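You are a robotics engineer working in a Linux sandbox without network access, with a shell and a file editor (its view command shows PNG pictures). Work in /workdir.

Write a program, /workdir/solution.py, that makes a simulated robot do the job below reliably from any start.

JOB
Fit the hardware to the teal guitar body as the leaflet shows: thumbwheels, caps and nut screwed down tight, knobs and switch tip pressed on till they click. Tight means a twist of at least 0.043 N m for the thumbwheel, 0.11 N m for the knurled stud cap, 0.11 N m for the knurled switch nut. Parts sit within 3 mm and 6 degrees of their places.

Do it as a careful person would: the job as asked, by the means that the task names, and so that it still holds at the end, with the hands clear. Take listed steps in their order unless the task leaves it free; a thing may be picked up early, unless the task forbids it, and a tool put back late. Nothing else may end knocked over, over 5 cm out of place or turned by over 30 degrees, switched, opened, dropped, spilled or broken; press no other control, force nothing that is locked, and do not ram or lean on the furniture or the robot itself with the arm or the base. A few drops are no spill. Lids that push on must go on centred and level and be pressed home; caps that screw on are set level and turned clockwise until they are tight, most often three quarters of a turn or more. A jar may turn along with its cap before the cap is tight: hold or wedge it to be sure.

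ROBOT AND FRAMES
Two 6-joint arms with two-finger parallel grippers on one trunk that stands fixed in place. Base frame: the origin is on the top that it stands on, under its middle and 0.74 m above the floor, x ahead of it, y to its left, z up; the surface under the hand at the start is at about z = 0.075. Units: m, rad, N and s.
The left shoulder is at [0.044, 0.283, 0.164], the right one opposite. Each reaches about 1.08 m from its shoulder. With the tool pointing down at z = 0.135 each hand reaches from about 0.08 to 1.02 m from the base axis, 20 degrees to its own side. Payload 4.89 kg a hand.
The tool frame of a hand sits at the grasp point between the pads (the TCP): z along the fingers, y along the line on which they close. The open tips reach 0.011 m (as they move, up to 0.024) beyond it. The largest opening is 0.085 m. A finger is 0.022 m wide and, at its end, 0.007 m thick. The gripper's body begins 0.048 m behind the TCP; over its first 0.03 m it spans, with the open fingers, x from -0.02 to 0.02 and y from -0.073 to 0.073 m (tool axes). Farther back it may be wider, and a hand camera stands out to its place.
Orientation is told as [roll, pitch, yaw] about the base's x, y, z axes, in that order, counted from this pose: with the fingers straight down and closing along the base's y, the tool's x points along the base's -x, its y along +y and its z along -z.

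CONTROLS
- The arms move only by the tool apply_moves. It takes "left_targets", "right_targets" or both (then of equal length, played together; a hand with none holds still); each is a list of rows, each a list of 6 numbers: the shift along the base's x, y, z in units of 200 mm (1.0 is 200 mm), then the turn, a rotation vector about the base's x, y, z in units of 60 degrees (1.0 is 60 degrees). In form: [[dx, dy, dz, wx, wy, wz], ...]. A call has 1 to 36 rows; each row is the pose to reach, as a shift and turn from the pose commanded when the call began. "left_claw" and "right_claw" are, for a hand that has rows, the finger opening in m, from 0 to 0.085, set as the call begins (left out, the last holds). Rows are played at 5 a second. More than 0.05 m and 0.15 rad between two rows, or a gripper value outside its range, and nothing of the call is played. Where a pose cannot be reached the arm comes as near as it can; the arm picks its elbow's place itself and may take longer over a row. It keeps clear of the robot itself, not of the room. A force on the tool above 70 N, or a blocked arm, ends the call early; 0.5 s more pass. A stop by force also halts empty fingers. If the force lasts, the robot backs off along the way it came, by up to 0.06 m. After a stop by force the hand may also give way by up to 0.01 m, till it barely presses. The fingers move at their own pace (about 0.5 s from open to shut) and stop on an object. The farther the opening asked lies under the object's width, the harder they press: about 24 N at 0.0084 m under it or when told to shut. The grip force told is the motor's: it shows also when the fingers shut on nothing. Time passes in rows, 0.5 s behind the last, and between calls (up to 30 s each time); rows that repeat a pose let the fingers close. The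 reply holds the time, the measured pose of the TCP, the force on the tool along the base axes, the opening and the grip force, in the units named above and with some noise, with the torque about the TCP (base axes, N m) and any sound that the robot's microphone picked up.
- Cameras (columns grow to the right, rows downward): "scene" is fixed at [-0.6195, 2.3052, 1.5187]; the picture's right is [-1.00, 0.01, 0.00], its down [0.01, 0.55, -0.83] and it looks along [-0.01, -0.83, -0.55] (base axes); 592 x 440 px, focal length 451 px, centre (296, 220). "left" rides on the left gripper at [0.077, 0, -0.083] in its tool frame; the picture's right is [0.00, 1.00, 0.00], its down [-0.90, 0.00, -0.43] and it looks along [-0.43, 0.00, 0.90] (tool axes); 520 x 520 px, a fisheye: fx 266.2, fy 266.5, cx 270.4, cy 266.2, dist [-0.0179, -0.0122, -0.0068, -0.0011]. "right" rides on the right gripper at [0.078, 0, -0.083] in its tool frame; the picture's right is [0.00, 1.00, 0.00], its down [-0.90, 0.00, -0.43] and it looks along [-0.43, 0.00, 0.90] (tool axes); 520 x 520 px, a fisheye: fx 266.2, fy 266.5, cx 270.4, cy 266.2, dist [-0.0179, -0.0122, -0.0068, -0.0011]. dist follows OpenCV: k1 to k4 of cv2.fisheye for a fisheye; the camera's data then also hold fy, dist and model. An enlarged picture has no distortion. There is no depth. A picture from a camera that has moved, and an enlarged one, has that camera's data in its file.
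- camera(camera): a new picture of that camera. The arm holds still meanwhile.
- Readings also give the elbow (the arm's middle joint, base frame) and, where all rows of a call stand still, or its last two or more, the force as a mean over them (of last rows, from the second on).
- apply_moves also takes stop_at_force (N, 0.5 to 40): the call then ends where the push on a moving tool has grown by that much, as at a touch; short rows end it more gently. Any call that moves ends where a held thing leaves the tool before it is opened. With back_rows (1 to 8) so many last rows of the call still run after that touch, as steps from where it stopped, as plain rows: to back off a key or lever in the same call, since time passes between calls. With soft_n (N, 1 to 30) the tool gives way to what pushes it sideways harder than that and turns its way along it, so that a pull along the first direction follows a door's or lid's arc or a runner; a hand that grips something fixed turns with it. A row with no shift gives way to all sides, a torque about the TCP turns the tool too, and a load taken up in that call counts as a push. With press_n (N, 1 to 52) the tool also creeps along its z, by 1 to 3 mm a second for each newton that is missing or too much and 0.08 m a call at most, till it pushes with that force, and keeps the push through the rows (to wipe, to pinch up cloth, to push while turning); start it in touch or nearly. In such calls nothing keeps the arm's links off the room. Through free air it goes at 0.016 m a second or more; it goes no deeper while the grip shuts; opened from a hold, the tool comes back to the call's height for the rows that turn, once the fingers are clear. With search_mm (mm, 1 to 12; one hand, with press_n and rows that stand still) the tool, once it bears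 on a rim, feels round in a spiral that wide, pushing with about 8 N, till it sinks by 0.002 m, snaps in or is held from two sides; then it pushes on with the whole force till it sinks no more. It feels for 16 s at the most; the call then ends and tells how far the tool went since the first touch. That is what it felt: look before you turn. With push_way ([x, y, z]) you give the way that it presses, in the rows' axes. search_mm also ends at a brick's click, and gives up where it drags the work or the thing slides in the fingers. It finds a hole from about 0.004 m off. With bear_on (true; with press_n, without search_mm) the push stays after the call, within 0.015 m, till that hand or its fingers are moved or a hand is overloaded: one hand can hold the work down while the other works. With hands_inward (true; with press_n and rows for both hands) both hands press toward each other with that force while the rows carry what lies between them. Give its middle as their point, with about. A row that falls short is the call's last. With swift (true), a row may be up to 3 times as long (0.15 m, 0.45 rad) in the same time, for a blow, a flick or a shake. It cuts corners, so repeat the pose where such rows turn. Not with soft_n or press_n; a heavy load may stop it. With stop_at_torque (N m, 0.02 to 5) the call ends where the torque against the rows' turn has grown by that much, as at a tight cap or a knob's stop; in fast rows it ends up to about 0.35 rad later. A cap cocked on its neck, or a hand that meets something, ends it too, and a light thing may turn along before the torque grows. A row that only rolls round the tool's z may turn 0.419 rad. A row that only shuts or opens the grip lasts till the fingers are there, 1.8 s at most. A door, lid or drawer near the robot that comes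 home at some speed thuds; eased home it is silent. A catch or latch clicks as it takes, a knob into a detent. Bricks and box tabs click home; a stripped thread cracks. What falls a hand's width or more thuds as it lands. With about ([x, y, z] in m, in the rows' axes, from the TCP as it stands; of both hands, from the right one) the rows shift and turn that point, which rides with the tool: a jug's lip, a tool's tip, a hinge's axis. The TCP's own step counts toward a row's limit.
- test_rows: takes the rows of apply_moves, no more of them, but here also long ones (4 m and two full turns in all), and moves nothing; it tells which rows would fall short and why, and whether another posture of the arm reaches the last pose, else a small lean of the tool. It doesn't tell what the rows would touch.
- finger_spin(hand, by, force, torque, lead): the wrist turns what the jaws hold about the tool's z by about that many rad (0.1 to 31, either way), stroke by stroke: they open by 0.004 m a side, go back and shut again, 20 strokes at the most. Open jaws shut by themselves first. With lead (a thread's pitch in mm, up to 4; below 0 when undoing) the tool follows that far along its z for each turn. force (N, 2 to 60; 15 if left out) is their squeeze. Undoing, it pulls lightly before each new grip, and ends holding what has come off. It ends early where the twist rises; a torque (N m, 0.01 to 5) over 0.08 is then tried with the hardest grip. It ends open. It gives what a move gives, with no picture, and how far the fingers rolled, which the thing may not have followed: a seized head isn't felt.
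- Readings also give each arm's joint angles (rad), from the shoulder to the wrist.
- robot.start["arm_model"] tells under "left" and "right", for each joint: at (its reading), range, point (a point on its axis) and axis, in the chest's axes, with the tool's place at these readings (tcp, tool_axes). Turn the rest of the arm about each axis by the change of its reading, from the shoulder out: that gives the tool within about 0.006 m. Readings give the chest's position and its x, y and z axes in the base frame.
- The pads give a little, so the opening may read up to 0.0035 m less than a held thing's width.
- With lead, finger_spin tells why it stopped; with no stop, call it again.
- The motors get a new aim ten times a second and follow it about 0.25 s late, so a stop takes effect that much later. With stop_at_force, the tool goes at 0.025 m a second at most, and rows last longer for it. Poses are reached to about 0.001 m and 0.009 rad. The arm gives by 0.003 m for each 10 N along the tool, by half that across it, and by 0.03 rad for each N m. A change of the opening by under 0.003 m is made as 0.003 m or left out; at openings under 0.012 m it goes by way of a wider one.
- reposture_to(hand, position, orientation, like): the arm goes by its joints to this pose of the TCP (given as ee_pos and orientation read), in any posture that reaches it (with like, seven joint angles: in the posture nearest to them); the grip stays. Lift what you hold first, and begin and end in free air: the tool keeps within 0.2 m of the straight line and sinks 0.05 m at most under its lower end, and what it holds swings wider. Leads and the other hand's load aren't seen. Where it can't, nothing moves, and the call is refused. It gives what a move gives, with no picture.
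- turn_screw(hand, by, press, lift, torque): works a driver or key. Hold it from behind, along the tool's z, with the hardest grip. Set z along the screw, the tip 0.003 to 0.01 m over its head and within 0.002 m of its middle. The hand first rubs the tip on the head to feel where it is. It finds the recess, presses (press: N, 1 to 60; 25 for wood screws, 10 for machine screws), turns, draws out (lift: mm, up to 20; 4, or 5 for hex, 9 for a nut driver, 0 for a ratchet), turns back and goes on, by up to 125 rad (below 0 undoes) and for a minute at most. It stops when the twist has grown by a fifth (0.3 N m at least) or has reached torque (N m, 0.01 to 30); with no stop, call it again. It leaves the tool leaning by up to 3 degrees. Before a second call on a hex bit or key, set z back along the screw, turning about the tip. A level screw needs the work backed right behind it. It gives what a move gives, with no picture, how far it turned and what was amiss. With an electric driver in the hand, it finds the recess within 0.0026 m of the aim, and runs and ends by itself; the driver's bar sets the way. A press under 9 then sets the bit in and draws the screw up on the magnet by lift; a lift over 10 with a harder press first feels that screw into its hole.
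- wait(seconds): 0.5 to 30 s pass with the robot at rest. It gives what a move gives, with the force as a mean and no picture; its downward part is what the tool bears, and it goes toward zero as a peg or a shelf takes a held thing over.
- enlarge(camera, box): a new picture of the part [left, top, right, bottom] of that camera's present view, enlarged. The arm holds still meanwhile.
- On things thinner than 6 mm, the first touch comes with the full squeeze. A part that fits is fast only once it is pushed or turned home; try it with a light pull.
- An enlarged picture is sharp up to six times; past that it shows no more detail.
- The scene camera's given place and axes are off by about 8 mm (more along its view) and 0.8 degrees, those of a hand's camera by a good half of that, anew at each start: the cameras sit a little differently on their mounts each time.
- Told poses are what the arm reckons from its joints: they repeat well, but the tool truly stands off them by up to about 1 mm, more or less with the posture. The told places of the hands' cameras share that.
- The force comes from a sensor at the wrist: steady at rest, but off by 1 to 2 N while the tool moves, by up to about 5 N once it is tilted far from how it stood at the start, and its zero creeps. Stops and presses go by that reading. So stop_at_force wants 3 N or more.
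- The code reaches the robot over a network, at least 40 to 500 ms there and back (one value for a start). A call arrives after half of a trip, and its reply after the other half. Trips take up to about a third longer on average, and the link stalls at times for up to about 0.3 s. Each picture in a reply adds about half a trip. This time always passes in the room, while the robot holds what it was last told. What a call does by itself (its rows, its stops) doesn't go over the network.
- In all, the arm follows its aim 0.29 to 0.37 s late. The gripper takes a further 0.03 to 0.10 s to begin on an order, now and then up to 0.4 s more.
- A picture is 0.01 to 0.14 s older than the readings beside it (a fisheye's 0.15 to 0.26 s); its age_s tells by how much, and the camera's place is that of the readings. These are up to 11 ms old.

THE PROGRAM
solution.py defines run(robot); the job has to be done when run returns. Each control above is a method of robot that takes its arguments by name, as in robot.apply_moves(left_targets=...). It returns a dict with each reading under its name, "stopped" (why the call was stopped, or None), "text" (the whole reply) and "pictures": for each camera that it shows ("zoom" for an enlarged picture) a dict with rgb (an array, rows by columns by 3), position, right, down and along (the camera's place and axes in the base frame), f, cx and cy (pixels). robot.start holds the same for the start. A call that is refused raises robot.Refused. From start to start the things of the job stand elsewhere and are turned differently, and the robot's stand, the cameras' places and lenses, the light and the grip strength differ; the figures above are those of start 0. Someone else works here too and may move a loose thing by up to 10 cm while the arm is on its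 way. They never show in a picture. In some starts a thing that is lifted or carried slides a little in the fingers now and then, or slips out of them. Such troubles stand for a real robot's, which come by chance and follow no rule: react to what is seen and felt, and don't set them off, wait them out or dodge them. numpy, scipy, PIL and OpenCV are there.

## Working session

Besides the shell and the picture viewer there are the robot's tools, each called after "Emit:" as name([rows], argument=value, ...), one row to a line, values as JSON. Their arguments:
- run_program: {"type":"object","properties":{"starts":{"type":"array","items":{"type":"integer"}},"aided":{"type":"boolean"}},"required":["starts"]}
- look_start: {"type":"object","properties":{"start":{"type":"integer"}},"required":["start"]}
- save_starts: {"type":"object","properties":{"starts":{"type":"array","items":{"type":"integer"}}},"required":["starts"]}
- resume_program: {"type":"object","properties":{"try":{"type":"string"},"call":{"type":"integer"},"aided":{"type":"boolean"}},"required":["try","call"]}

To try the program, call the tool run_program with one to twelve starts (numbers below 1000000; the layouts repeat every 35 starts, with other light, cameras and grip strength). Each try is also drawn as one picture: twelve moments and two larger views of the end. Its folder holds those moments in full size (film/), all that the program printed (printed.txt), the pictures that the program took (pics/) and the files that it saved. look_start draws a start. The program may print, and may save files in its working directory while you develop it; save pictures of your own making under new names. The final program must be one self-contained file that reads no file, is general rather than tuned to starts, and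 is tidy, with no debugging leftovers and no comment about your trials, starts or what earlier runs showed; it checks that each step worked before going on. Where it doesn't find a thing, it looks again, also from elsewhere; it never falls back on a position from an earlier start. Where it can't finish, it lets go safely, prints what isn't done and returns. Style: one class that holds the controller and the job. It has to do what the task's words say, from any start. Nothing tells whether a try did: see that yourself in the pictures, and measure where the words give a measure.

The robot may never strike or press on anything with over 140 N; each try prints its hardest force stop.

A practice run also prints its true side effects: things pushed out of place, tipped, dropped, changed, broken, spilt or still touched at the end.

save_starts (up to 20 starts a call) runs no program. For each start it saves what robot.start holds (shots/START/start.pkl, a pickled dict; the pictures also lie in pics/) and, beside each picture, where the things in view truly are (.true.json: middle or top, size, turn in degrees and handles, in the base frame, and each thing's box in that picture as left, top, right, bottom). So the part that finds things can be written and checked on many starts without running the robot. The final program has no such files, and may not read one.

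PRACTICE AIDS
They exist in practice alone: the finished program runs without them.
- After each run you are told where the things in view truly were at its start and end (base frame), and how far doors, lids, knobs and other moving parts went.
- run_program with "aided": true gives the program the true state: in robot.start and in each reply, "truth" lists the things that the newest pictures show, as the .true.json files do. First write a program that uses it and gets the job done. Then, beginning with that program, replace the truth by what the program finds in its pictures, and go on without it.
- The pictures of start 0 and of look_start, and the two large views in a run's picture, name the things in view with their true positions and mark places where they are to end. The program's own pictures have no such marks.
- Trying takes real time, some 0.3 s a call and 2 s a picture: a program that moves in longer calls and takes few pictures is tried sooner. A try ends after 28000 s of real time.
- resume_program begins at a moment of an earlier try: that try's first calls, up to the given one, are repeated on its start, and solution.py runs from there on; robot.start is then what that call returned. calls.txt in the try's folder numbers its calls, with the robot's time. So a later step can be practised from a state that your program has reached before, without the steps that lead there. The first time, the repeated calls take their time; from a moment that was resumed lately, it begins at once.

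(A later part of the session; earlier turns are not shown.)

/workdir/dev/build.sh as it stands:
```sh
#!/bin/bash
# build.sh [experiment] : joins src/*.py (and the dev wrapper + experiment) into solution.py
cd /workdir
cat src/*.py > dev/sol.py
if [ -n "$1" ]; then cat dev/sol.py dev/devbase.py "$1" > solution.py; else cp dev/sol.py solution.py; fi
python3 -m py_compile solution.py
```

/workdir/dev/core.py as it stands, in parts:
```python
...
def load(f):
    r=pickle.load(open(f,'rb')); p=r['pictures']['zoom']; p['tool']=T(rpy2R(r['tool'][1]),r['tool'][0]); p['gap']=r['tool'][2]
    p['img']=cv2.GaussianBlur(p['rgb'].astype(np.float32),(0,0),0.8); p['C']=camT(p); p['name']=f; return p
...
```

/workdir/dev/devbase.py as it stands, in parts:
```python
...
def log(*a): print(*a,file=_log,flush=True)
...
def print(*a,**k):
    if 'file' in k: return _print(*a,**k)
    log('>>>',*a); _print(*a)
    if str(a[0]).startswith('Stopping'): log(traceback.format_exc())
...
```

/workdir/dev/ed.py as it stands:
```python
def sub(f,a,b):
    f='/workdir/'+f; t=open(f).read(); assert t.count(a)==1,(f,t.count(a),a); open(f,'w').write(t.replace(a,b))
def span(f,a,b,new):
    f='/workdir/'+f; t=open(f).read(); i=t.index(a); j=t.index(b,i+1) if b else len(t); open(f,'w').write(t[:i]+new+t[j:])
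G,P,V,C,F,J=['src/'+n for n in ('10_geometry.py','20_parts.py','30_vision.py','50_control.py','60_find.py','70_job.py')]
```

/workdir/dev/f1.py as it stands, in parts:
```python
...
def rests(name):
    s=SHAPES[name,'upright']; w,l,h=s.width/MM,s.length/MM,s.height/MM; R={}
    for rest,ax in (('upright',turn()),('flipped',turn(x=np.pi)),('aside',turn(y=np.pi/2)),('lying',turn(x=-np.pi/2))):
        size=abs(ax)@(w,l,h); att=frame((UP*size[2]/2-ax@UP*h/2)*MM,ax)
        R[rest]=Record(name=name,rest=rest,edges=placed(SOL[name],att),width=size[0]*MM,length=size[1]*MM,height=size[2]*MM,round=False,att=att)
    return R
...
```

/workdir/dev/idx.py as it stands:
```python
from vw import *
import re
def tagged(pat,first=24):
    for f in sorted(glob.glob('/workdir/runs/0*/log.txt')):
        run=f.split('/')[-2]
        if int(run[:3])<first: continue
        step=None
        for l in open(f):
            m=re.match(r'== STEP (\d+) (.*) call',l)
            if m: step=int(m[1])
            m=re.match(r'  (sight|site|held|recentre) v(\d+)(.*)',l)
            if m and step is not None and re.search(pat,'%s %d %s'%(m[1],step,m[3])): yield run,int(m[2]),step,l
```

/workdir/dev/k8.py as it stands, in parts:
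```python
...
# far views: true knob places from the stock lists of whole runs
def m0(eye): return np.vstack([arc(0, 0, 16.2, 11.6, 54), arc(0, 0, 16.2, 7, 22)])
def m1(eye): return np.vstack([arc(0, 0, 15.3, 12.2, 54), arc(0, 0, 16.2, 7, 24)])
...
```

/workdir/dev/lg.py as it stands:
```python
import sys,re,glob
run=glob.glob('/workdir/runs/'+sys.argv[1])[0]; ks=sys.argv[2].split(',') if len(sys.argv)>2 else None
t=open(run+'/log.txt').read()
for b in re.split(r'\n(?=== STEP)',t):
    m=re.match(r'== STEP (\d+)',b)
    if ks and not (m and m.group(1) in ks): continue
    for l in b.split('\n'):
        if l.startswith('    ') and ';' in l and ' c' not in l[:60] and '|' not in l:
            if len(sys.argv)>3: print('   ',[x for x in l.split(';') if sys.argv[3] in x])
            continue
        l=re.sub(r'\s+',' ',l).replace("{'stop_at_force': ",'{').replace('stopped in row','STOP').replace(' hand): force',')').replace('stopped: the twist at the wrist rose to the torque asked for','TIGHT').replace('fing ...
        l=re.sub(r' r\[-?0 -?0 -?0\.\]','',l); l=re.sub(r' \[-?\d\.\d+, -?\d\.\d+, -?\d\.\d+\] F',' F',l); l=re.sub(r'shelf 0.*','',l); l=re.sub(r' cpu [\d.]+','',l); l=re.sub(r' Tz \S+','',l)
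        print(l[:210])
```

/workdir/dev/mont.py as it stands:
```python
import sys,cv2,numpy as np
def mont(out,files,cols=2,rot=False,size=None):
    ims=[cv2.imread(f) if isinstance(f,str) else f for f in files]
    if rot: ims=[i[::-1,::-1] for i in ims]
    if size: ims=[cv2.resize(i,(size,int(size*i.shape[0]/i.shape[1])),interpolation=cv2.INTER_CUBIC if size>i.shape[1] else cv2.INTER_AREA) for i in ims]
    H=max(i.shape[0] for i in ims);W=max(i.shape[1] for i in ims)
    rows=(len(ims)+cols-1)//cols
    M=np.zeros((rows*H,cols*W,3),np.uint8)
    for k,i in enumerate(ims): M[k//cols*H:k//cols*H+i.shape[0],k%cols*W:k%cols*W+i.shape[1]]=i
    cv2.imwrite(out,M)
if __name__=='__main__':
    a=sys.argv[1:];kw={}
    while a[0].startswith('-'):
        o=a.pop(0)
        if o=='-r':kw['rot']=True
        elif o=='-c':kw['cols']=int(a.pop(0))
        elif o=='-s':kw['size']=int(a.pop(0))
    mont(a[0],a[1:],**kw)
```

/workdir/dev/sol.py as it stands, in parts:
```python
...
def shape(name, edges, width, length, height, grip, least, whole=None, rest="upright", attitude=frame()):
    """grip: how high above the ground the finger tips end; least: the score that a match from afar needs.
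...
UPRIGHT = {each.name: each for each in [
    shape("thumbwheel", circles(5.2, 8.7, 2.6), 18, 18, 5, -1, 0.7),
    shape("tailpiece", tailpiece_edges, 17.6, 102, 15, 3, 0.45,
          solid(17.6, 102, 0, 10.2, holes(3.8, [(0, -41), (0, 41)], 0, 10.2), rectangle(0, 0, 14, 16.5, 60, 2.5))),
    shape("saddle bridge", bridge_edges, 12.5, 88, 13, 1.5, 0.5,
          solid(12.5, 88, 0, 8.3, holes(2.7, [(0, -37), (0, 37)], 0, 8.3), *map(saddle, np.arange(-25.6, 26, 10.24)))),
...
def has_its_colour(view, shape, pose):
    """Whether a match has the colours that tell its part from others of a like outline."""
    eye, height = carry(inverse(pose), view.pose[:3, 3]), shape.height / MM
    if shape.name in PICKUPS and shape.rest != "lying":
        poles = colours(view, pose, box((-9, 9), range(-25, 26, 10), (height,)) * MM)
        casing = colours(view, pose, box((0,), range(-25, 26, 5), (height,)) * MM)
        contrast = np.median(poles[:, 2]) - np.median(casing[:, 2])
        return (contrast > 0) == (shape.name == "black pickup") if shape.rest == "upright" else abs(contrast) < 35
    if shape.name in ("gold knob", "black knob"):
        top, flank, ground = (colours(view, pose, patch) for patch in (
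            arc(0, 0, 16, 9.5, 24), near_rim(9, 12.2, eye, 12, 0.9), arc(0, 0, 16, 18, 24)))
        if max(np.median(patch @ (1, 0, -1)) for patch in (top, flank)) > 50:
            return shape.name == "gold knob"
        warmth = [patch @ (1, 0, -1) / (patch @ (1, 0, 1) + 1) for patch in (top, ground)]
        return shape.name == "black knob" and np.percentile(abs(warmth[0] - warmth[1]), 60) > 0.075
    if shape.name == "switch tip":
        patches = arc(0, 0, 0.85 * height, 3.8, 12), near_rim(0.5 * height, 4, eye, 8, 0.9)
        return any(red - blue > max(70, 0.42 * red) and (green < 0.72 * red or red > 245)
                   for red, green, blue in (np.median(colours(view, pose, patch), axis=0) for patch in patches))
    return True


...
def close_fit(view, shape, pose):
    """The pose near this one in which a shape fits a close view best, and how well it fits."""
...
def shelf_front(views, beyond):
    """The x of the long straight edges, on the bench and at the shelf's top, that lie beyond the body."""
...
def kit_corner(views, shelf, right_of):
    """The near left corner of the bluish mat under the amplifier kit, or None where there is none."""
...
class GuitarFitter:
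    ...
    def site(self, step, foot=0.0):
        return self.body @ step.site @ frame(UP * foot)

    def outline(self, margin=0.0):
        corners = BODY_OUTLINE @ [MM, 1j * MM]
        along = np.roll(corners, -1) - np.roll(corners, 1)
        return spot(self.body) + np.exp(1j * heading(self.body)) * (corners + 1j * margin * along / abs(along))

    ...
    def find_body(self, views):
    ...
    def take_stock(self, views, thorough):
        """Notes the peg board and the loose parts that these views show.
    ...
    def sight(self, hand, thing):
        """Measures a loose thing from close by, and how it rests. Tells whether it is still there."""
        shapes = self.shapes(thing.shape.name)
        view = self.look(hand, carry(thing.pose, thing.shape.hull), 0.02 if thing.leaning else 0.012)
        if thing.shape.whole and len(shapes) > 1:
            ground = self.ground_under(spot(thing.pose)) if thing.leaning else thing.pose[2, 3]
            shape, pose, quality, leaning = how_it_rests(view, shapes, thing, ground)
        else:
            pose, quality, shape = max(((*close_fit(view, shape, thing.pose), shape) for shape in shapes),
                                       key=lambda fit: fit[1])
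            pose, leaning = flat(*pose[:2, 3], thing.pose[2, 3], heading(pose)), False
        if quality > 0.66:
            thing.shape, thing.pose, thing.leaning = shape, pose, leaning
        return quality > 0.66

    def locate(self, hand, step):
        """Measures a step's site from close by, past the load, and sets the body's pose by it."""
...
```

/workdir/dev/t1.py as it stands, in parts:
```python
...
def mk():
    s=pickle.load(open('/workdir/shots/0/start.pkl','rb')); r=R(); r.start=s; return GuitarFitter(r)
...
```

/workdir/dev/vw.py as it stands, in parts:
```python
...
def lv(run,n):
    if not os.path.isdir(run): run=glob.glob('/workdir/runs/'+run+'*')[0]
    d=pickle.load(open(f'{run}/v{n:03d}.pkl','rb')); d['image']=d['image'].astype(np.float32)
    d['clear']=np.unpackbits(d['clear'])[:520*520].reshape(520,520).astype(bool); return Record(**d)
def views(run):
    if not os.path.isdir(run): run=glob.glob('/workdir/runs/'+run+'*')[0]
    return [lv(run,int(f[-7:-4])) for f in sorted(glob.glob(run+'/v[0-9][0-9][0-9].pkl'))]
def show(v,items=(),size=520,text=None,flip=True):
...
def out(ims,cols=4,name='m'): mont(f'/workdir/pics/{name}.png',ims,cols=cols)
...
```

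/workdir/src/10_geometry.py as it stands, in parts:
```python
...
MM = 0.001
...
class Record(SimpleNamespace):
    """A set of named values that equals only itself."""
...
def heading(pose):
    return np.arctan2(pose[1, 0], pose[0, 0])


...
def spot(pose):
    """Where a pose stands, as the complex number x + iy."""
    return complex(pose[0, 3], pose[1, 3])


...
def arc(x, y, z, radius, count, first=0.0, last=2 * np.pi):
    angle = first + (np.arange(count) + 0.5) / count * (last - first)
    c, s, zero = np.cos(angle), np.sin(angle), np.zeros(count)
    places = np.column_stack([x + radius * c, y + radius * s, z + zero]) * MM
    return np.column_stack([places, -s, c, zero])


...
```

```bash
cd /workdir/dev; python - <<'EOF'
from ed import *
sub(P,'''    return np.vstack([arc(0, 0, 16.2, 11.6, 54), arc(0, 0, 16.2, 7, 22)])''','''    return np.vstack([arc(0, 0, 15.3, 12.2, 50), arc(0, 0, 16.2, 7, 28)])''')
sub(V,'''        if max(np.median(patch @ (1, 0, -1)) for patch in (top, flank)) > 50:
''','''        in_sight = [top, flank] if np.hypot(*eye[:2]) > 0.27 * eye[2] else [top]
        if max(np.median(patch @ (1, 0, -1)) for patch in in_sight) > 47:
''')
sub(F,'''        if quality > 0.66:
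            thing.shape, thing.pose, thing.leaning = shape, pose, leaning
        return quality > 0.66
''','''        found = quality > (0.66 if self.setbacks < 4 else 0.52)
        if found:
            thing.shape, thing.pose, thing.leaning = shape, pose, leaning
        return found
''')
sub(F,'''        """Measures a loose thing from close by, and how it rests. Tells whether it is still there."""
''','''        """Measures a loose thing from close by, and how it rests. Tells whether it is still there.

        After several setbacks a poorer match will do, and is left to the fingers to check.
        """
''')
EOF
cd ..; dev/build.sh dev/none.py; cd dev; cat > k10.py <<'EOF'
import re,glob,collections,numpy as np
np.set_printoptions(precision=2,suppress=True,linewidth=200)
S=collections.defaultdict(list); G=collections.defaultdict(list); E=collections.defaultdict(list); GP=collections.defaultdict(list); B=[];CAL=[]; TQ=collections.defaultdict(list)
for f in sorted(glob.glob('/workdir/runs/0[23]*/log.txt')):
    run=f.split('/')[-2]
    if run[:3] not in ('024','026','030','032','033','034','035'): continue
    t=open(f).read(); m=re.search(r'stock v(\d+) .*\n(.*)\n',t)
    L=m[2].split(';')
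    if len(L)!=17: print(run,len(L))
    for x in L: S[x.split('[')[0].strip()].append(float(x.split()[-1]))
    B+=[float(x) for x in re.findall(r'\nbody .* q([\d.]+)',t)]; CAL+=[float(x) for x in re.findall(r'cal \w+ ([\d.]+)',t)]
    for b in re.split(r'\n(?=== STEP)',t)[1:]:
        name=re.match(r'== STEP \d+ (.*) call',b)[1]
        g=[float(x) for x in re.findall(r'gauge .* 4N foot (-?[\d.]+)',b)]
        if g: G[name].append(g[0]); E[name].append(g[-1])
        GP[name]+=[float(x) for x in re.findall(r'shut goal .* gap ([\d.]+) g',b) if float(x)>.5]
        sp=re.findall(r'spin (\S+) tq (\S+) f(\d+)',b)
        if sp: TQ[name].append((len(sp),float(sp[-1][1])))
print('body',np.sort(B)[:5],'cal',np.sort(CAL)[:6])
for k,v in S.items(): print('score %-18s'%k,np.sort(v)[:4],np.median(v).round(2))
for k in G: print('%-14s'%k,'first',np.sort(G[k])[[0,1,-2,-1]],'last',np.sort(E[k])[[0,1,-2,-1]],'gap',np.sort(GP[k])[[0,1,-2,-1]])
for k,v in TQ.items(): print(k,collections.Counter(v))
EOF
python k10.py
```

```text
026_start13 13
030_start13 16
body [0.08 0.44 0.59 0.59 0.6 ] cal [0.95 0.95 0.97 0.98 0.98 0.98]
score pickup ring        [0.8  0.81 0.81 0.81] 0.86
score black pickup       [0.72 0.72 0.72 0.74] 0.76
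score silver pickup      [0.57 0.66 0.67 0.68] 0.72
score tailpiece          [0.51 0.65 0.72 0.73] 0.82
score saddle bridge      [0.64 0.71 0.71 0.72] 0.83
score gold knob          [0.85 0.89 0.91 0.91] 0.94
score black knob         [0.71 0.73 0.75 0.77] 0.85
score switch plate       [0.93 0.93 0.94 0.94] 0.95
score stud cap           [0.75 0.86 0.86 0.9 ] 0.96
score switch nut         [0.93 0.94 0.94 0.94] 0.95
score thumbwheel         [0.88 0.89 0.89 0.89] 0.92
score switch tip/lying   [0.68 0.71 0.72 0.75] 0.87
thumbwheel     first [7.5 7.6 8.8 8.8] last [3.3 3.4 4.6 4.6] gap [17.2 17.2 18.1 18.1]
tailpiece      first [0.9 1.1 1.9 2.4] last [0.9 1.1 1.9 2.4] gap [17.9 17.9 18.1 18.1]
saddle bridge  first [7.6 7.7 9.  9. ] last [7.6 7.7 9.  9. ] gap [12.7 12.7 13.3 13.3]
stud cap       first [15.5 15.8 17.3 17.4] last [11.6 11.7 13.1 13.5] gap [15.5 15.5 16.1 16.1]
silver pickup  first [-13.2 -13.2 -12.  -11.6] last [-13.2 -13.2 -12.  -11.6] gap [35.8 35.9 68.  68. ]
black pickup   first [-13.4 -13.1 -11.8 -11.6] last [-13.4 -13.1 -11.8 -11.6] gap [35.8 35.9 68.1 68.1]
pickup ring    first [-0.7 -0.7  0.7  0.7] last [-0.7 -0.7  0.7  0.7] gap [45.9 45.9 46.1 46.4]
switch plate   first [-0.5 -0.4  0.6  0.6] last [-0.5 -0.4  0.6  0.6] gap [32.8 32.8 34.  34.1]
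switch nut     first [7.6 7.8 8.7 9. ] last [1.2 1.3 2.3 2.4] gap [18.4 18.4 18.9 18.9]
switch tip     first [11.9 11.9 12.6 13.1] last [11.9 11.9 12.6 13.1] gap [ 9.5  9.5 10.1 10.1]
gold knob      first [1.9 2.1 3.1 3.3] last [1.9 2.1 3.1 3.3] gap [23.9 24.1 24.9 25. ]
black knob     first [1.9 1.9 3.1 3.1] last [1.9 1.9 3.1 3.1] gap [23.9 23.9 24.9 25. ]
thumbwheel Counter({(5, 0.062): 23, (4, 0.062): 11, (6, 0.062): 4})
stud cap Counter({(4, 0.142): 25, (5, 0.142): 7, (6, 0.136): 3, (3, 0.142): 2, (7, 0.129): 1})
switch nut Counter({(4, 0.142): 15, (5, 0.142): 4})
```

```bash
cd /workdir/dev; cat > k11.py <<'EOF'
from idx import *
from t1 import mk
import collections
sh={k:UPRIGHT[k] for k in ('gold knob','black knob')}
R=collections.defaultdict(list)
for run,n,P,t in pickle.load(open('/tmp/knobs.pkl','rb')):
    if t.startswith('sight'):
        v=lv(run,n)
        for k in sh: R[t,k].append(close_fit(v,sh[k],P)[1])
for k,v in R.items(): print(k,np.sort(v)[[0,1,2,-1]])
D=collections.defaultdict(list); g=mk()
for run,n,k,l in tagged(r'^site '):
    v=lv(run,n); s=g.steps[k]
    if v.tag!='site '+s.name or v.held is None: continue
    g.look=lambda *a: v; g.body=v.body; g.load=Record(held=v.held,shape=s.shape); g.look_around=lambda *a:None
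    g.locate('left',s); m=re.search(r'site v\d+ \[(.*?)\] r\[(.*?)\]',l); old=np.array(m[1].split(),float); yaw=float(m[2].split()[2])
    D[s.name].append((np.linalg.norm(g.site(s)[:2,3]*1000-old[:2]),abs(np.degrees(heading(g.body))-yaw)))
for k,v in D.items(): v=np.array(v); print(k,np.median(v,axis=0),np.sort(v[:,0])[-3:],np.sort(v[:,1])[-3:])
EOF
python k11.py; cat > k12.py <<'EOF'
from idx import *
from t1 import mk
import time
for f in sorted(glob.glob('/workdir/runs/0*/log.txt')):
    run=f.split('/')[-2]
    if run[:3] not in ('026','030','032','033'): continue
    t=open(f).read(); m=re.search(r'stock v(\d+) .*\n(.*)\n',t)
    old=[(k.strip(),complex(int(x),int(y))*MM) for k,x,y in re.findall(r'([a-z /]+) \[ *(-?\d+) +(-?\d+)',m[2])]
    V=[v for v in (lv(run,n) for n in range(7,int(m[1])+1)) if v.tag=='scan']
    g=mk(); g.find_body(V); g.shelf=shelf_front(V,g.outline().real.max()-.01); g.kit=kit_corner(V,g.shelf,g.outline().imag.min()-.02); g.take_stock(V,False)
    print(run,len(old),len(g.loose),[(x.shape.name,np.round(x.pose[:2,3],3),round(float(x.score),2)) for x in g.loose if not any(k.startswith(x.shape.name) and abs(w-spot(x.pose))<.004 for k,w in old)],['%.2f'%x.score for x in g.loose if 'knob' in x.shape.name],flush=True)
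EOF
time python k12.py
```

```text
('sight gold knob', 'gold knob') [0.79 0.86 0.88 1.  ]
('sight gold knob', 'black knob') [0. 0. 0. 0.]
('sight black knob', 'gold knob') [0. 0. 0. 0.]
('sight black knob', 'black knob') [0.86 0.86 0.87 1.  ]
thumbwheel [0.04 0.03] [0.06 0.06 0.06] [0.04 0.04 0.04]
tailpiece [0.05 0.03] [0.09 0.17 0.36] [0.11 0.25 0.54]
saddle bridge [0.05 0.03] [0.08 0.17 0.19] [0.16 0.28 0.29]
stud cap [0.12 0.02] [1.05 1.08 1.17] [0.04 0.05 0.05]
silver pickup [0.15 0.03] [0.4  0.9  2.37] [0.13 0.15 0.2 ]
black pickup [0.17 0.12] [0.38 0.49 0.54] [0.18 0.2  0.23]
pickup ring [0.04 0.02] [0.08 0.08 0.08] [0.05 0.05 0.05]
switch plate [0.04 0.02] [0.05 0.05 0.05] [0.04 0.04 0.05]
switch nut [0.04 0.02] [0.06 0.3  0.33] [0.04 0.04 0.05]
switch tip [0.04 0.02] [0.05 0.06 0.06] [0.04 0.04 0.05]
gold knob [0.04 0.02] [0.05 0.06 0.09] [0.04 0.05 0.05]
black knob [0.04 0.02] [0.06 0.06 0.07] [0.04 0.05 0.05]
026_start12 17 17 [] ['0.94', '0.93', '0.86', '0.85']
026_start13 13 16 [('switch plate', array([ 0.34, -0.27]), 0.96), ('switch nut', array([ 0.34, -0.33]), 0.96), ('thumbwheel', array([ 0.41, -0.27]), 0.94), ('thumbwheel', array([ 0.4 , -0.33]), 0.93)] ['0.94', '0.94', '0.84', '0.78']
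026_start17 17 17 [] ['0.96', '0.92', '0.80', '0.78']
026_start18 17 17 [] ['0.95', '0.94', '0.89', '0.88']
030_start13 16 16 [] ['0.94', '0.94', '0.86', '0.79']
030_start19 17 17 [] ['0.96', '0.94', '0.89', '0.87']
030_start37 17 17 [] ['0.95', '0.92', '0.83', '0.77']
030_start9 17 17 [] ['0.95', '0.92', '0.87', '0.85']
032_start105 17 17 [] ['0.96', '0.94', '0.87', '0.87']
032_start36 17 17 [] ['0.95', '0.93', '0.86', '0.76']
032_start38 17 17 [] ['0.96', '0.96', '0.88', '0.81']
032_start39 17 17 [] ['0.96', '0.93', '0.87', '0.71']
033_start40 17 17 [] ['0.96', '0.96', '0.85', '0.79']
033_start42 17 17 [] ['0.96', '0.95', '0.89', '0.88']
033_start43 17 17 [] ['0.93', '0.81', '0.81', '0.76']
033_start49 17 17 [] ['0.96', '0.94', '0.84', '0.77']
real	3m2.882s
user	3m4.168s
sys	0m1.865s
```

```bash
cd /workdir; dev/build.sh dev/none.py
```

```text
(no output)
```

Emit:
run_program(starts=[84,50,51,72])

```text
start 84: the program ran to its end; ended at 2099 s after 851 calls; force stops 0; side effects: none; picture: runs/034_start84/film.png
truly, at the start (base frame, m): black pickup middle [0.475, 0.313, 0.013], turned -114.0 degrees; pickup ring middle [0.459, 0.495, 0.004], turned -37.0 degrees; silver pickup middle [0.571, 0.481, 0.013], turned 176.0 degrees; pickup ring middle [0.52, 0.389, 0.004], turned 102.0 degrees; saddle bridge middle [0.218, 0.33, 0.007], turned 3.0 degrees; tailpiece middle [0.298, 0.459, 0.008], turned 20.0 degrees; round switch plate middle [0.523, -0.229, 0.018], turned -86.0 degrees; thumbwheel middle [0.583, -0.224, 0.02], turned -86.0 degrees; knurled stud cap middle [0.171, -0.097, 0.006], turned 135.0 degrees; thumbwheel middle [0.587, -0.284, 0.02], turned -86.0 degrees; knurled stud cap middle [0.59, -0.357, 0.006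], turned 87.0 degrees; knurled switch nut middle [0.528, -0.289, 0.02], turned -86.0 degrees; switch tip middle [0.366, -0.237, 0.005], turned 11.0 degrees; gold control knob middle [0.17, -0.198, 0.008], turned -158.0 degrees; gold control knob middle [0.402, -0.289, 0.008], turned 101.0 degrees; black control knob middle [0.221, -0.364, 0.008], turned 174.0 degrees
truly, at the end (base frame, m): black pickup middle [0.475, 0.313, 0.013], turned -114.0 degrees; pickup ring middle [0.459, 0.495, 0.004], turned -37.0 degrees; silver pickup middle [0.583, 0.352, 0.013], turned 131.0 degrees; pickup ring middle [0.52, 0.389, 0.004], turned 102.0 degrees; saddle bridge middle [0.449, 0.114, 0.058], turned 90.0 degrees; tailpiece middle [0.448, 0.164, 0.052], turned 91.0 degrees; round switch plate middle [0.523, -0.229, 0.018], turned -86.0 degrees; thumbwheel middle [0.412, 0.114, 0.049], turned -39.0 degrees; knurled stud cap middle [0.407, 0.164, 0.061], turned 114.0 degrees; thumbwheel middle [0.486, 0.115, 0.049], turned -38.0 degrees; knurled stud cap middle [0.489, 0.165, 0.061], turned 162.0 degrees; knurled switch nut middle [0.528, -0.289, 0.02], turned -86.0 degrees; switch tip middle [0.366, -0.237, 0.005], turned 11.0 degrees; gold control knob middle [0.17, -0.198, 0.008], turned -158.0 degrees; gold control knob middle [0.402, -0.289, 0.008], turned 101.0 degrees; black control knob middle [0.221, -0.364, 0.008], turned 174.0 degrees
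Trying again: the saddle bridge slipped out of the fingers.
Trying again: the fingers did not get round the saddle bridge.
Trying again: the silver pickup slipped out of the fingers.
Trying again: the silver pickup is not where it was seen.
Trying again: the silver pickup is not where it was seen.
Trying again: the silver pickup is not where it was seen.
Trying again: the silver pickup is not where it was seen.
Trying again: the silver pickup is not where it was seen.
Trying again: the silver pickup is not where it was seen.
Trying again: the silver pickup is not where it was seen.
Trying again: there is no room for the fingers round the silver pickup.
Trying again: the silver pickup is not where it was seen.
Trying again: the fingers did not get round the silver pickup.
Trying again: the silver pickup is not where it was seen.
Stopping: the silver pickup could not be fitted.
Not done: silver pickup, black pickup, pickup ring, pickup ring, switch plate, switch nut, switch tip, gold knob, gold knob, black knob, black knob.

start 50: the program ran to its end; ended at 2832 s after 1291 calls; force stops 0; side effects: none; picture: runs/034_start50/film.png
truly, at the start (base frame, m): black pickup middle [0.475, 0.439, 0.013], turned 89.0 degrees; pickup ring middle [0.269, 0.387, 0.004], turned 91.0 degrees; silver pickup middle [0.474, 0.546, 0.013], turned 91.0 degrees; pickup ring middle [0.361, 0.49, 0.004], turned 28.0 degrees; saddle bridge middle [0.132, 0.27, 0.007], turned -79.0 degrees; tailpiece middle [0.184, 0.516, 0.008], turned 170.0 degrees; round switch plate middle [0.414, -0.184, 0.018], turned -104.0 degrees; thumbwheel middle [0.472, -0.199, 0.02], turned -104.0 degrees; thumbwheel middle [0.457, -0.257, 0.02], turned -104.0 degrees; knurled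 stud cap middle [0.236, -0.253, 0.006], turned -127.0 degrees; knurled switch nut middle [0.399, -0.243, 0.02], turned -104.0 degrees; switch tip middle [0.171, -0.05, 0.005], turned 97.0 degrees; gold control knob middle [0.307, -0.265, 0.008], turned -51.0 degrees; gold control knob middle [0.316, -0.17, 0.008], turned 12.0 degrees; black control knob middle [0.184, -0.227, 0.008], turned -31.0 degrees; guitar body leaflet middle [0.623, 0.151, 0.208], turned -90.0 degrees
truly, at the end (base frame, m): black pickup middle [0.346, 0.021, 0.043], turned 90.0 degrees; pickup ring middle [0.346, 0.115, 0.046], turned 90.0 degrees; silver pickup middle [0.346, 0.115, 0.043], turned 90.0 degrees; pickup ring middle [0.346, 0.021, 0.046], turned -90.0 degrees; saddle bridge middle [0.345, 0.166, 0.058], turned -90.0 degrees; tailpiece middle [0.345, 0.214, 0.052], turned 90.0 degrees; round switch plate middle [0.427, -0.041, 0.043], turned -4.0 degrees; thumbwheel middle [0.383, 0.165, 0.049], turned -37.0 degrees; knurled stud cap middle [0.387, 0.215, 0.061], turned -114.0 degrees; thumbwheel middle [0.309, 0.165, 0.049], turned -47.0 degrees; knurled stud cap middle [0.305, 0.215, 0.061], turned -121.0 degrees; knurled switch nut middle [0.427, -0.041, 0.047], turned -83.0 degrees; switch tip middle [0.427, -0.041, 0.063], turned -136.0 degrees; gold control knob middle [0.256, 0.129, 0.053], turned -49.0 degrees; gold control knob middle [0.228, 0.177, 0.053], turned 1.0 degrees; black control knob middle [0.25, 0.225, 0.053], turned 2.0 degrees
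Trying again: the thumbwheel has to be taken anew.
Trying again: there is no room for the fingers round the saddle bridge.
Trying again: there is no room for the fingers round the saddle bridge.
All parts are fitted.

start 51: the program ran to its end; ended at 2371 s after 899 calls; force stops 0; side effects: none; picture: runs/034_start51/film.png
truly, at the start (base frame, m): black pickup middle [0.237, 0.655, 0.013], turned -117.0 degrees; pickup ring middle [0.183, 0.491, 0.004], turned 86.0 degrees; silver pickup middle [0.554, 0.579, 0.013], turned -71.0 degrees; pickup ring middle [0.45, 0.697, 0.004], turned -74.0 degrees; saddle bridge middle [0.202, 0.357, 0.007], turned 111.0 degrees; tailpiece middle [0.404, 0.565, 0.008], turned 16.0 degrees; round switch plate middle [0.519, -0.023, 0.018], turned -92.0 degrees; thumbwheel middle [0.579, -0.025, 0.02], turned -92.0 degrees; knurled stud cap middle [0.17, 0.051, 0.006], turned 16.0 degrees; thumbwheel middle [0.577, -0.085, 0.02], turned -92.0 degrees; knurled stud cap middle [0.397, -0.09, 0.006], turned 72.0 degrees; knurled switch nut middle [0.517, -0.083, 0.02], turned -92.0 degrees; switch tip middle [0.39, -0.035, 0.005], turned -106.0 degrees; gold control knob middle [0.583, -0.155, 0.008], turned 104.0 degrees; gold control knob middle [0.401, 0.005, 0.008], turned 22.0 degrees; black control knob middle [0.467, -0.17, 0.008], turned -2.0 degrees
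truly, at the end (base frame, m): black pickup middle [0.447, 0.171, 0.043], turned 91.0 degrees; pickup ring middle [0.448, 0.171, 0.046], turned 91.0 degrees; silver pickup middle [0.445, 0.265, 0.043], turned -89.0 degrees; pickup ring middle [0.445, 0.265, 0.046], turned -89.0 degrees; saddle bridge middle [0.444, 0.314, 0.058], turned 91.0 degrees; tailpiece middle [0.442, 0.365, 0.052], turned -89.0 degrees; round switch plate middle [0.53, 0.11, 0.043], turned 148.0 degrees; thumbwheel middle [0.481, 0.316, 0.049], turned -65.0 degrees; knurled stud cap middle [0.484, 0.366, 0.061], turned 12.0 degrees; thumbwheel middle [0.407, 0.314, 0.049], turned -66.0 degrees; knurled stud cap middle [0.402, 0.364, 0.061], turned 102.0 degrees; knurled switch nut middle [0.53, 0.111, 0.047], turned -77.0 degrees; switch tip middle [0.53, 0.111, 0.063], turned -161.0 degrees; gold control knob middle [0.326, 0.325, 0.053], turned 5.0 degrees; gold control knob middle [0.355, 0.277, 0.053], turned 57.0 degrees; black control knob middle [0.374, 0.42, 0.053], turned 131.0 degrees
All parts are fitted.

start 72: the program ran to its end; ended at 2628 s after 860 calls; force stops 0; side effects: none; picture: runs/034_start72/film.png
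truly, at the start (base frame, m): black pickup middle [0.421, 0.377, 0.013], turned -53.0 degrees; pickup ring middle [0.461, 0.476, 0.004], turned 130.0 degrees; silver pickup middle [0.546, 0.373, 0.013], turned -84.0 degrees; pickup ring middle [0.219, 0.248, 0.004], turned 167.0 degrees; saddle bridge middle [0.226, 0.086, 0.007], turned 175.0 degrees; tailpiece middle [0.306, 0.436, 0.008], turned -155.0 degrees; round switch plate middle [0.513, -0.226, 0.018], turned -101.0 degrees; thumbwheel middle [0.572, -0.237, 0.02], turned -101.0 degrees; knurled stud cap middle [0.242, -0.179, 0.006], turned 130.0 degrees; thumbwheel middle [0.56, -0.296, 0.02], turned -101.0 degrees; knurled stud cap middle [0.427, -0.32, 0.006], turned 103.0 degrees; knurled switch nut middle [0.502, -0.285, 0.02], turned -101.0 degrees; switch tip middle [0.172, -0.115, 0.005], turned -52.0 degrees; gold control knob middle [0.26, -0.409, 0.008], turned 50.0 degrees; gold control knob middle [0.598, -0.363, 0.008], turned -99.0 degrees; black control knob middle [0.246, -0.068, 0.008], turned -178.0 degrees
truly, at the end (base frame, m): black pickup middle [0.449, -0.03, 0.043], turned -89.0 degrees; pickup ring middle [0.45, -0.029, 0.046], turned 91.0 degrees; silver pickup middle [0.447, 0.063, 0.043], turned -89.0 degrees; pickup ring middle [0.447, 0.064, 0.046], turned -89.0 degrees; saddle bridge middle [0.446, 0.114, 0.058], turned -89.0 degrees; tailpiece middle [0.446, 0.163, 0.052], turned -90.0 degrees; round switch plate middle [0.53, -0.092, 0.043], turned 149.0 degrees; thumbwheel middle [0.484, 0.114, 0.049], turned -59.0 degrees; knurled stud cap middle [0.487, 0.164, 0.061], turned 138.0 degrees; thumbwheel middle [0.41, 0.113, 0.049], turned -56.0 degrees; knurled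 stud cap middle [0.405, 0.163, 0.061], turned 135.0 degrees; knurled switch nut middle [0.531, -0.091, 0.047], turned -88.0 degrees; switch tip middle [0.531, -0.091, 0.063], turned 148.0 degrees; gold control knob middle [0.357, 0.077, 0.053], turned -12.0 degrees; gold control knob middle [0.329, 0.125, 0.053], turned 26.0 degrees; black control knob middle [0.35, 0.173, 0.053], turned -165.0 degrees
Trying again: there is no room for the fingers round the gold knob.
All parts are fitted.
```

```bash
cd /workdir/dev; python lg.py 034_start84 6 silver | head -90; grep -c leant ../runs/03[34]*/log.txt
```

```text
== STEP 6 silver pickup call 538 t1509
 go left [570.8 481.5 30.6] y-0.07 t0.00 gap 80 room 6.2 tests 2 
 sight v85 silver pickup upright True [571.1 481.2 0.] r[0 0 175.7] d [0.3 -0.4] q ['1.00']
 {5} goal [571.1 481.2 30.6] c549 t1527 [571.3 481. 30.] F [1.4, 0.6, 1.6] gap 80.0 g0 | 
 shut goal [571.1 481.2 30.6] c550 t1529 [571.2 481. 30.2] F [0.7, 0.8, 1.0] gap 68.0 g38 | 
 held v86 [0 0.1 30.1] d [-0.1 0.3 0.1] r[0 0 0.1] q1.00
 {14} goal [571.1 481.2 46.6] c552 t1531 [570.8 481.1 46.3] F [1.3, 0.8, -1.0] gap 68.0 g39 | 
 LOST c555 t1536 [482.6 143.6 112.1] F [1.1, 1.3, 0.7] gap 0.0 g31 | STOP 11 (left hand): the held thing left the tool; the commanded pose is now the measured one
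body True [448.5 64.6 42.] r[0 0.2 -89.7] q0.77
stock v88 
    [' silver pickup/flipped [463 138  42] 0.52']
>>> Trying again: the silver pickup slipped out of the fingers.
 go left NONE tests 0 
 go left [463. 138.5 63.1] y-1.61 t0.00 gap 75 room 4.6 tests 1 
 sight v89 silver pickup aside* True [452.9 148.1 52.4] r[0.3 0 -89.3] d [-10 9.6] q ['0.42', '0.51', '0.56', '0.62', '0.58', '0.71', '0.55', '0.91']
 go left [452.9 148.1 86.1] y0.01 t0.00 gap 32 room 4.2 tests 1 
 sight v90 silver pickup aside True [443.6 144.8 42.] r[0 0 92.8] d [-9.3 -3.3] q ['0.38', '0.48', '0.63', '0.67', '0.60', '0.73', '0.74', '0.77']
 go left [443.7 143.4 71.7] y1.62 t0.45 gap 75 room 2.6 tests 1 
 sight v91 silver pickup aside True [453.4 143.2 42.] r[0 0 87.2] d [9.8 -1.6] q ['0.32', '0.47', '0.71', '0.70']
 go left [453.2 139.7 68.6] y-1.62 t0.00 gap 75 room 2.7 tests 1 
 sight v92 silver pickup flipped True [443.7 141.5 42.] r[0 0 89.4] d [-9.7 -1.7] q ['0.41', '0.45', '0.66', '0.57']
 go right NONE tests 1 
 go right [443.7 141.5 63.1] y1.56 t0.00 gap 75 room 2.6 tests 1 
 sight v93 silver pickup flipped False [443.7 141.5 42.] r[0 0 89.4] d [0 0.] q ['0.41', '0.40', '0.58', '0.54']
body True [448.4 64.3 42.1] r[0 0.1 -89.7] q0.78
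stock v95 
    [' silver pickup/flipped [459 104  42] 0.53']
>>> Trying again: the silver pickup is not where it was seen.
 go left [459.7 104.5 69.3] y0.03 t0.00 gap 48 room 7.6 tests 2 
 sight v96 silver pickup aside True [447. 100.2 42.] r[0 0 -91.2] d [-12.6 -4.3] q ['0.40', '0.44', '0.43', '0.51', '0.49', '0.71', '0.67', '0.73']
 go left NONE tests 0 
 go left [447. 98.8 71.7] y1.55 t0.45 gap 75 room 3.2 tests 1 
 sight v97 silver pickup aside False [447. 100.2 42.] r[0 0 -91.2] d [0 0.] q ['0.41', '0.44', '0.67', '0.74']
body True [448.6 64.4 41.9] r[-0.1 0.2 -89.6] q0.78
stock v99 
    [' silver pickup/flipped [465  32  42] 0.71']
>>> Trying again: the silver pickup is not where it was seen.
 go left [465.6 32.6 69.3] y-0.03 t0.00 gap 48 room 8.1 tests 1 
 sight v100 silver pickup flipped* False [465.6 32.6 42.] r[0 0 88.] d [0 0.] q ['0.21', '0.28', '0.45', '0.48', '0.25', '0.41', '0.63', '0.51']
body True [448.9 64.2 41.6] r[0 0.1 -89.7] q0.76
stock v102 
    [' silver pickup/aside [443 127  42] 0.62']
>>> Trying again: the silver pickup is not where it was seen.
 go left NONE tests 0 
 go left [443.6 129.8 71.7] y1.54 t0.45 gap 75 room 1.3 tests 1 
 sight v103 silver pickup aside True [451.9 132.8 42.] r[0 0 -89.7] d [8.3 5.1] q ['0.37', '0.51', '0.59', '0.61', '0.60', '0.72', '0.82', '0.79']
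 go left [451.8 136.3 68.6] y-1.57 t0.00 gap 75 room 4.8 tests 1 
 sight v104 silver pickup aside False [451.9 132.8 42.] r[0 0 -89.7] d [0 0.] q ['0.34', '0.48', '0.48', '0.50']
body True [448.7 64.6 42.] r[0 0.1 -89.7] q0.78
stock v106 
    [' silver pickup/aside [454 114  42] 0.54']
>>> Trying again: the silver pickup is not where it was seen.
 go left [451.9 114.5 77.1] y0.03 t-0.15 gap 37 room 11.9 tests 1 
 sight v107 silver pickup aside True [443.9 120.8 42.] r[0 0 -89.4] d [-10.8 6.2] q ['0.39', '0.41', '0.52', '0.55', '0.46', '0.62', '0.65', '0.58']
 go left [432.3 120.6 73.4] y-3.13 t1.05 gap 37 room 5.9 tests 1 
 sight v108 silver pickup aside True [435.1 132.8 42.] r[0 0 -90.3] d [-8.8 12.1] q ['0.40', '0.59', '0.52', '0.70']
 go left NONE tests 0 
 go left [435.1 136.3 68.6] y-1.58 t0.00 gap 75 room 4.1 tests 1 
 sight v109 silver pickup aside False [435.1 132.8 42.] r[0 0 -90.3] d [0 0.] q ['0.34', '0.34', '0.47', '0.40']
body True [448.7 64.4 41.9] r[0 0.2 -89.6] q0.79
stock v111 
    [' silver pickup/aside [454 114  42] 0.55']
>>> Trying again: the silver pickup is not where it was seen.
 go left [454. 114.2 75.7] y0.03 t0.00 gap 37 room 11.7 tests 1 
 sight v112 silver pickup aside True [441.3 120.9 42.] r[0 0 -89.3] d [-12.8 6.7] q ['0.36', '0.42', '0.56', '0.62', '0.44', '0.62', '0.70', '0.65']
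 go left [429.7 120.8 73.4] y-3.13 t1.05 gap 37 room 3.9 tests 1 
 sight v113 silver pickup aside True [436.3 132.4 42.] r[0 0 -90.5] d [-5. 11.5] q ['0.33', '0.55', '0.50', '0.70']
 go left NONE tests 0 
 go left [436.4 135.9 68.6] y-1.58 t0.00 gap 75 room 3.7 tests 1 
 sight v114 silver pickup aside False [436.3 132.4 42.] r[0 0 -90.5] d [0 0.] q ['0.34', '0.35', '0.51', '0.46']
body True [448.2 64.1 42.1] r[0 0.1 -89.7] q0.79
stock v116 
    [' silver pickup/aside [454 113  42] 0.55']
>>> Trying again: the silver pickup is not where it was seen.
 go left [451.7 113.6 77.1] y0.03 t-0.15 gap 37 room 11.5 tests 1 
 sight v117 silver pickup aside True [443.7 121. 42.] r[0 0 -89.6] d [-10.9 7.3] q ['0.35', '0.42', '0.52', '0.63', '0.47', '0.55', '0.63', '0.56']
 go left [432.1 120.9 73.4] y-3.13 t1.05 gap 37 room 5.4 tests 1 
 sight v118 silver pickup aside True [437.6 132.6 42.] r[0 0 -89.9] d [-6.1 11.6] q ['0.30', '0.56', '0.44', '0.67']
 go left NONE tests 0 
 go left [437.6 136.1 68.6] y-1.57 t0.00 gap 75 room 4.6 tests 1 
 sight v119 silver pickup aside False [437.6 132.6 42.] r[0 0 -89.9] d [0 0.] q ['0.35', '0.35', '0.51', '0.44']
body True [448.7 64.3 41.8] r[0 0.1 -89.6] q0.77
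stock v121 
    [' silver pickup/aside [454 113  42] 0.55']
>>> Trying again: the silver pickup is not where it was seen.
 go left [454.1 113.6 75.7] y0.03 t0.00 gap 37 room 11.2 tests 1 
 sight v122 silver pickup aside True [441.2 120.9 42.] r[0 0 -89.7] d [-13. 7.3] q ['0.41', '0.41', '0.57', '0.62', '0.48', '0.55', '0.71', '0.68']
 go left [429.6 120.9 73.4] y-3.14 t1.05 gap 37 room 3.2 tests 1 
 sight v123 silver pickup aside True [445.1 132.6 42.] r[0 0 -89.6] d [3.9 11.7] q ['0.35', '0.55', '0.55', '0.67']
 go left NONE tests 0 
../runs/033_start40/log.txt:0
../runs/033_start42/log.txt:0
../runs/033_start43/log.txt:0
../runs/033_start49/log.txt:0
../runs/034_start50/log.txt:0
../runs/034_start51/log.txt:0
../runs/034_start72/log.txt:0
../runs/034_start84/log.txt:0Exception ignored on flushing sys.stdout:
BrokenPipeError: [Errno 32] Broken pipe
```

```bash
cd /workdir/dev; python lg.py 034_start84 6 silver | tail -n +91 | grep -vE "^body|^stock" | head -50; cat > k13.py <<'EOF'
from vw import *
ims=[show(lv('034_start84',n)) for n in (87,88,89,90,100,103)]
V=views('034_start84')
ims+=[show(v) for v in V[-2:]]
out(ims,4)
EOF
python k13.py
```

```text
 go left [445.1 137.9 70.1] y1.58 t0.15 gap 75 room 4.4 tests 1 
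 sight v124 silver pickup flipped True [453.4 135.8 42.] r[0 0 -92.8] d [8.3 3.2] q ['0.43', '0.53', '0.58', '0.53']
 go left [453.5 139.3 63.1] y-1.62 t0.00 gap 75 room 2.7 tests 1 
 sight v125 silver pickup flipped True [444.1 142.4 42.] r[0 0 -87.2] d [-9.2 6.6] q ['0.41', '0.39', '0.55', '0.48']
 go left [444.3 139. 63.1] y-1.52 t0.00 gap 75 room 3.6 tests 1 
 sight v126 silver pickup aside True [446.5 153. 42.] r[0 0 -89.4] d [2.4 10.6] q ['0.40', '0.39', '0.64', '0.69']
 go left [450 153. 83.5] y0.01 t0.00 gap 32 room 3.0 tests 1 
 sight v127 silver pickup lying True [439.3 140.1 42.] r[0 0 -90.4] d [-7.2 -12.9] q ['0.40', '0.71', '0.60', '0.62']
 go right [439.3 140.1 90.8] y-0.01 t0.00 gap 48 room 7.4 tests 2 
 sight v128 silver pickup aside True [439.6 143.8 42.] r[0 0 92.6] d [0.4 3.7] q ['0.31', '0.60', '0.70', '0.70']
 go right NONE tests 0 
 go right [439.8 140.3 68.6] y1.62 t0.00 gap 75 room 2.4 tests 1 
 sight v129 silver pickup flipped True [451.5 135.4 42.] r[0 0 90.2] d [11.9 -8.4] q ['0.42', '0.43', '0.57', '0.49']
 go right [451.5 138.9 63.1] y1.58 t0.00 gap 75 room 5.0 tests 1 
 sight v130 silver pickup aside True [447.2 125.4 42.] r[0 0 90.5] d [-4.3 -10.] q ['0.49', '0.32', '0.71', '0.81']
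 go right [447.2 131. 71.7] y1.58 t0.45 gap 75 room 1.3 tests 1 
 sight v131 silver pickup aside True [446.3 137. 42.] r[0 0 90.5] d [-0.9 11.6] q ['0.35', '0.46', '0.72', '0.75']
 go right [446.3 137. 68.6] y1.58 t0.00 gap 75 room 5.4 tests 1 
 sight v132 silver pickup aside True [447.7 125.5 42.] r[0 0 90.4] d [1.3 -11.4] q ['0.54', '0.34', '0.52', '0.78']
    [' silver pickup/aside [459 108  42] 0.62']
>>> Trying again: there is no room for the fingers round the silver pickup.
 go left [459.9 108.4 75.7] y0.03 t0.00 gap 37 room 5.8 tests 2 
 sight v135 silver pickup aside* False [459.9 108.4 42.] r[0 0 92.] d [0 0.] q ['0.37', '0.46', '0.43', '0.59', '0.46', '0.70', '0.71', '0.74']
    [' silver pickup/flipped [464  39  42] 0.60']
>>> Trying again: the silver pickup is not where it was seen.
 go left [464.8 39.2 69.3] y-0.03 t0.00 gap 48 room 8.1 tests 1 
 sight v138 silver pickup aside True [454.7 34.7 42.] r[0 0 85.9] d [-10.1 -4.6] q ['0.30', '0.36', '0.47', '0.45', '0.48', '0.48', '0.54', '0.54']
 go left [454.7 34.7 75.7] y-0.07 t0.00 gap 37 room 13.0 tests 1 
 sight v139 silver pickup aside True [445.8 34.1 42.] r[0 0 87.2] d [-8.9 -0.5] q ['0.30', '0.47', '0.47', '0.53']
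 go left [445.8 34.1 75.7] y-0.05 t0.00 gap 37 room 13.0 tests 1 
 sight v140 silver pickup aside True [446.8 34. 42.] r[0 0 86.9] d [1.1 -0.1] q ['0.21', '0.50', '0.38', '0.55']
 {5} goal [446.8 34. 75.7] c820 t2045 [447.4 33.9 75.3] F [0.4, 0.7, 0.8] gap 36.9 g0 | 
 shut goal [446.8 34. 75.7] c821 t2046 [447.4 33.9 75.3] F [0.4, 0.7, 0.6] gap 0.0 g31 | 
    [' silver pickup/flipped [462  11  42] 0.60']
>>> Trying again: the fingers did not get round the silver pickup.
 go left [462.8 11.7 69.3] y0.03 t0.00 gap 48 room 8.1 tests 1 
 sight v143 silver pickup flipped* True [472.5 22.2 50.9] r[-17.8 0 87.6] d [9.8 10.5] q ['0.22', '0.30', '0.28', '0.41', '0.34', '0.54', '0.39', '0.34']
 go left [475.3 22.1 79.6] y-0.04 t0.15 gap 48 room 17.0 tests 1 
 sight v144 silver pickup flipped* False [472.5 22.2 50.9] r[-17.8 0 87.6] d [0 0.] q ['0.24', '0.25', '0.32', '0.44', '0.28', '0.35', '0.43', '0.50']
    [' silver pickup/aside [431 126  42] 0.58']
>>> Trying again: the silver pickup is not where it was seen.
>>> Stopping: the silver pickup could not be fitted.
Traceback (most recent call last):
 File "solution.py", line 1728, in run
 self.carry_out(step)
 ~~~~~~~~~~~~~~^^^^^^
 File "solution.py", line 1834, in carry_out
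    []
 ~~~~~~~~~~~~~~~~~^^^^^^
 File "solution.py", line 1708, in carry_out
```

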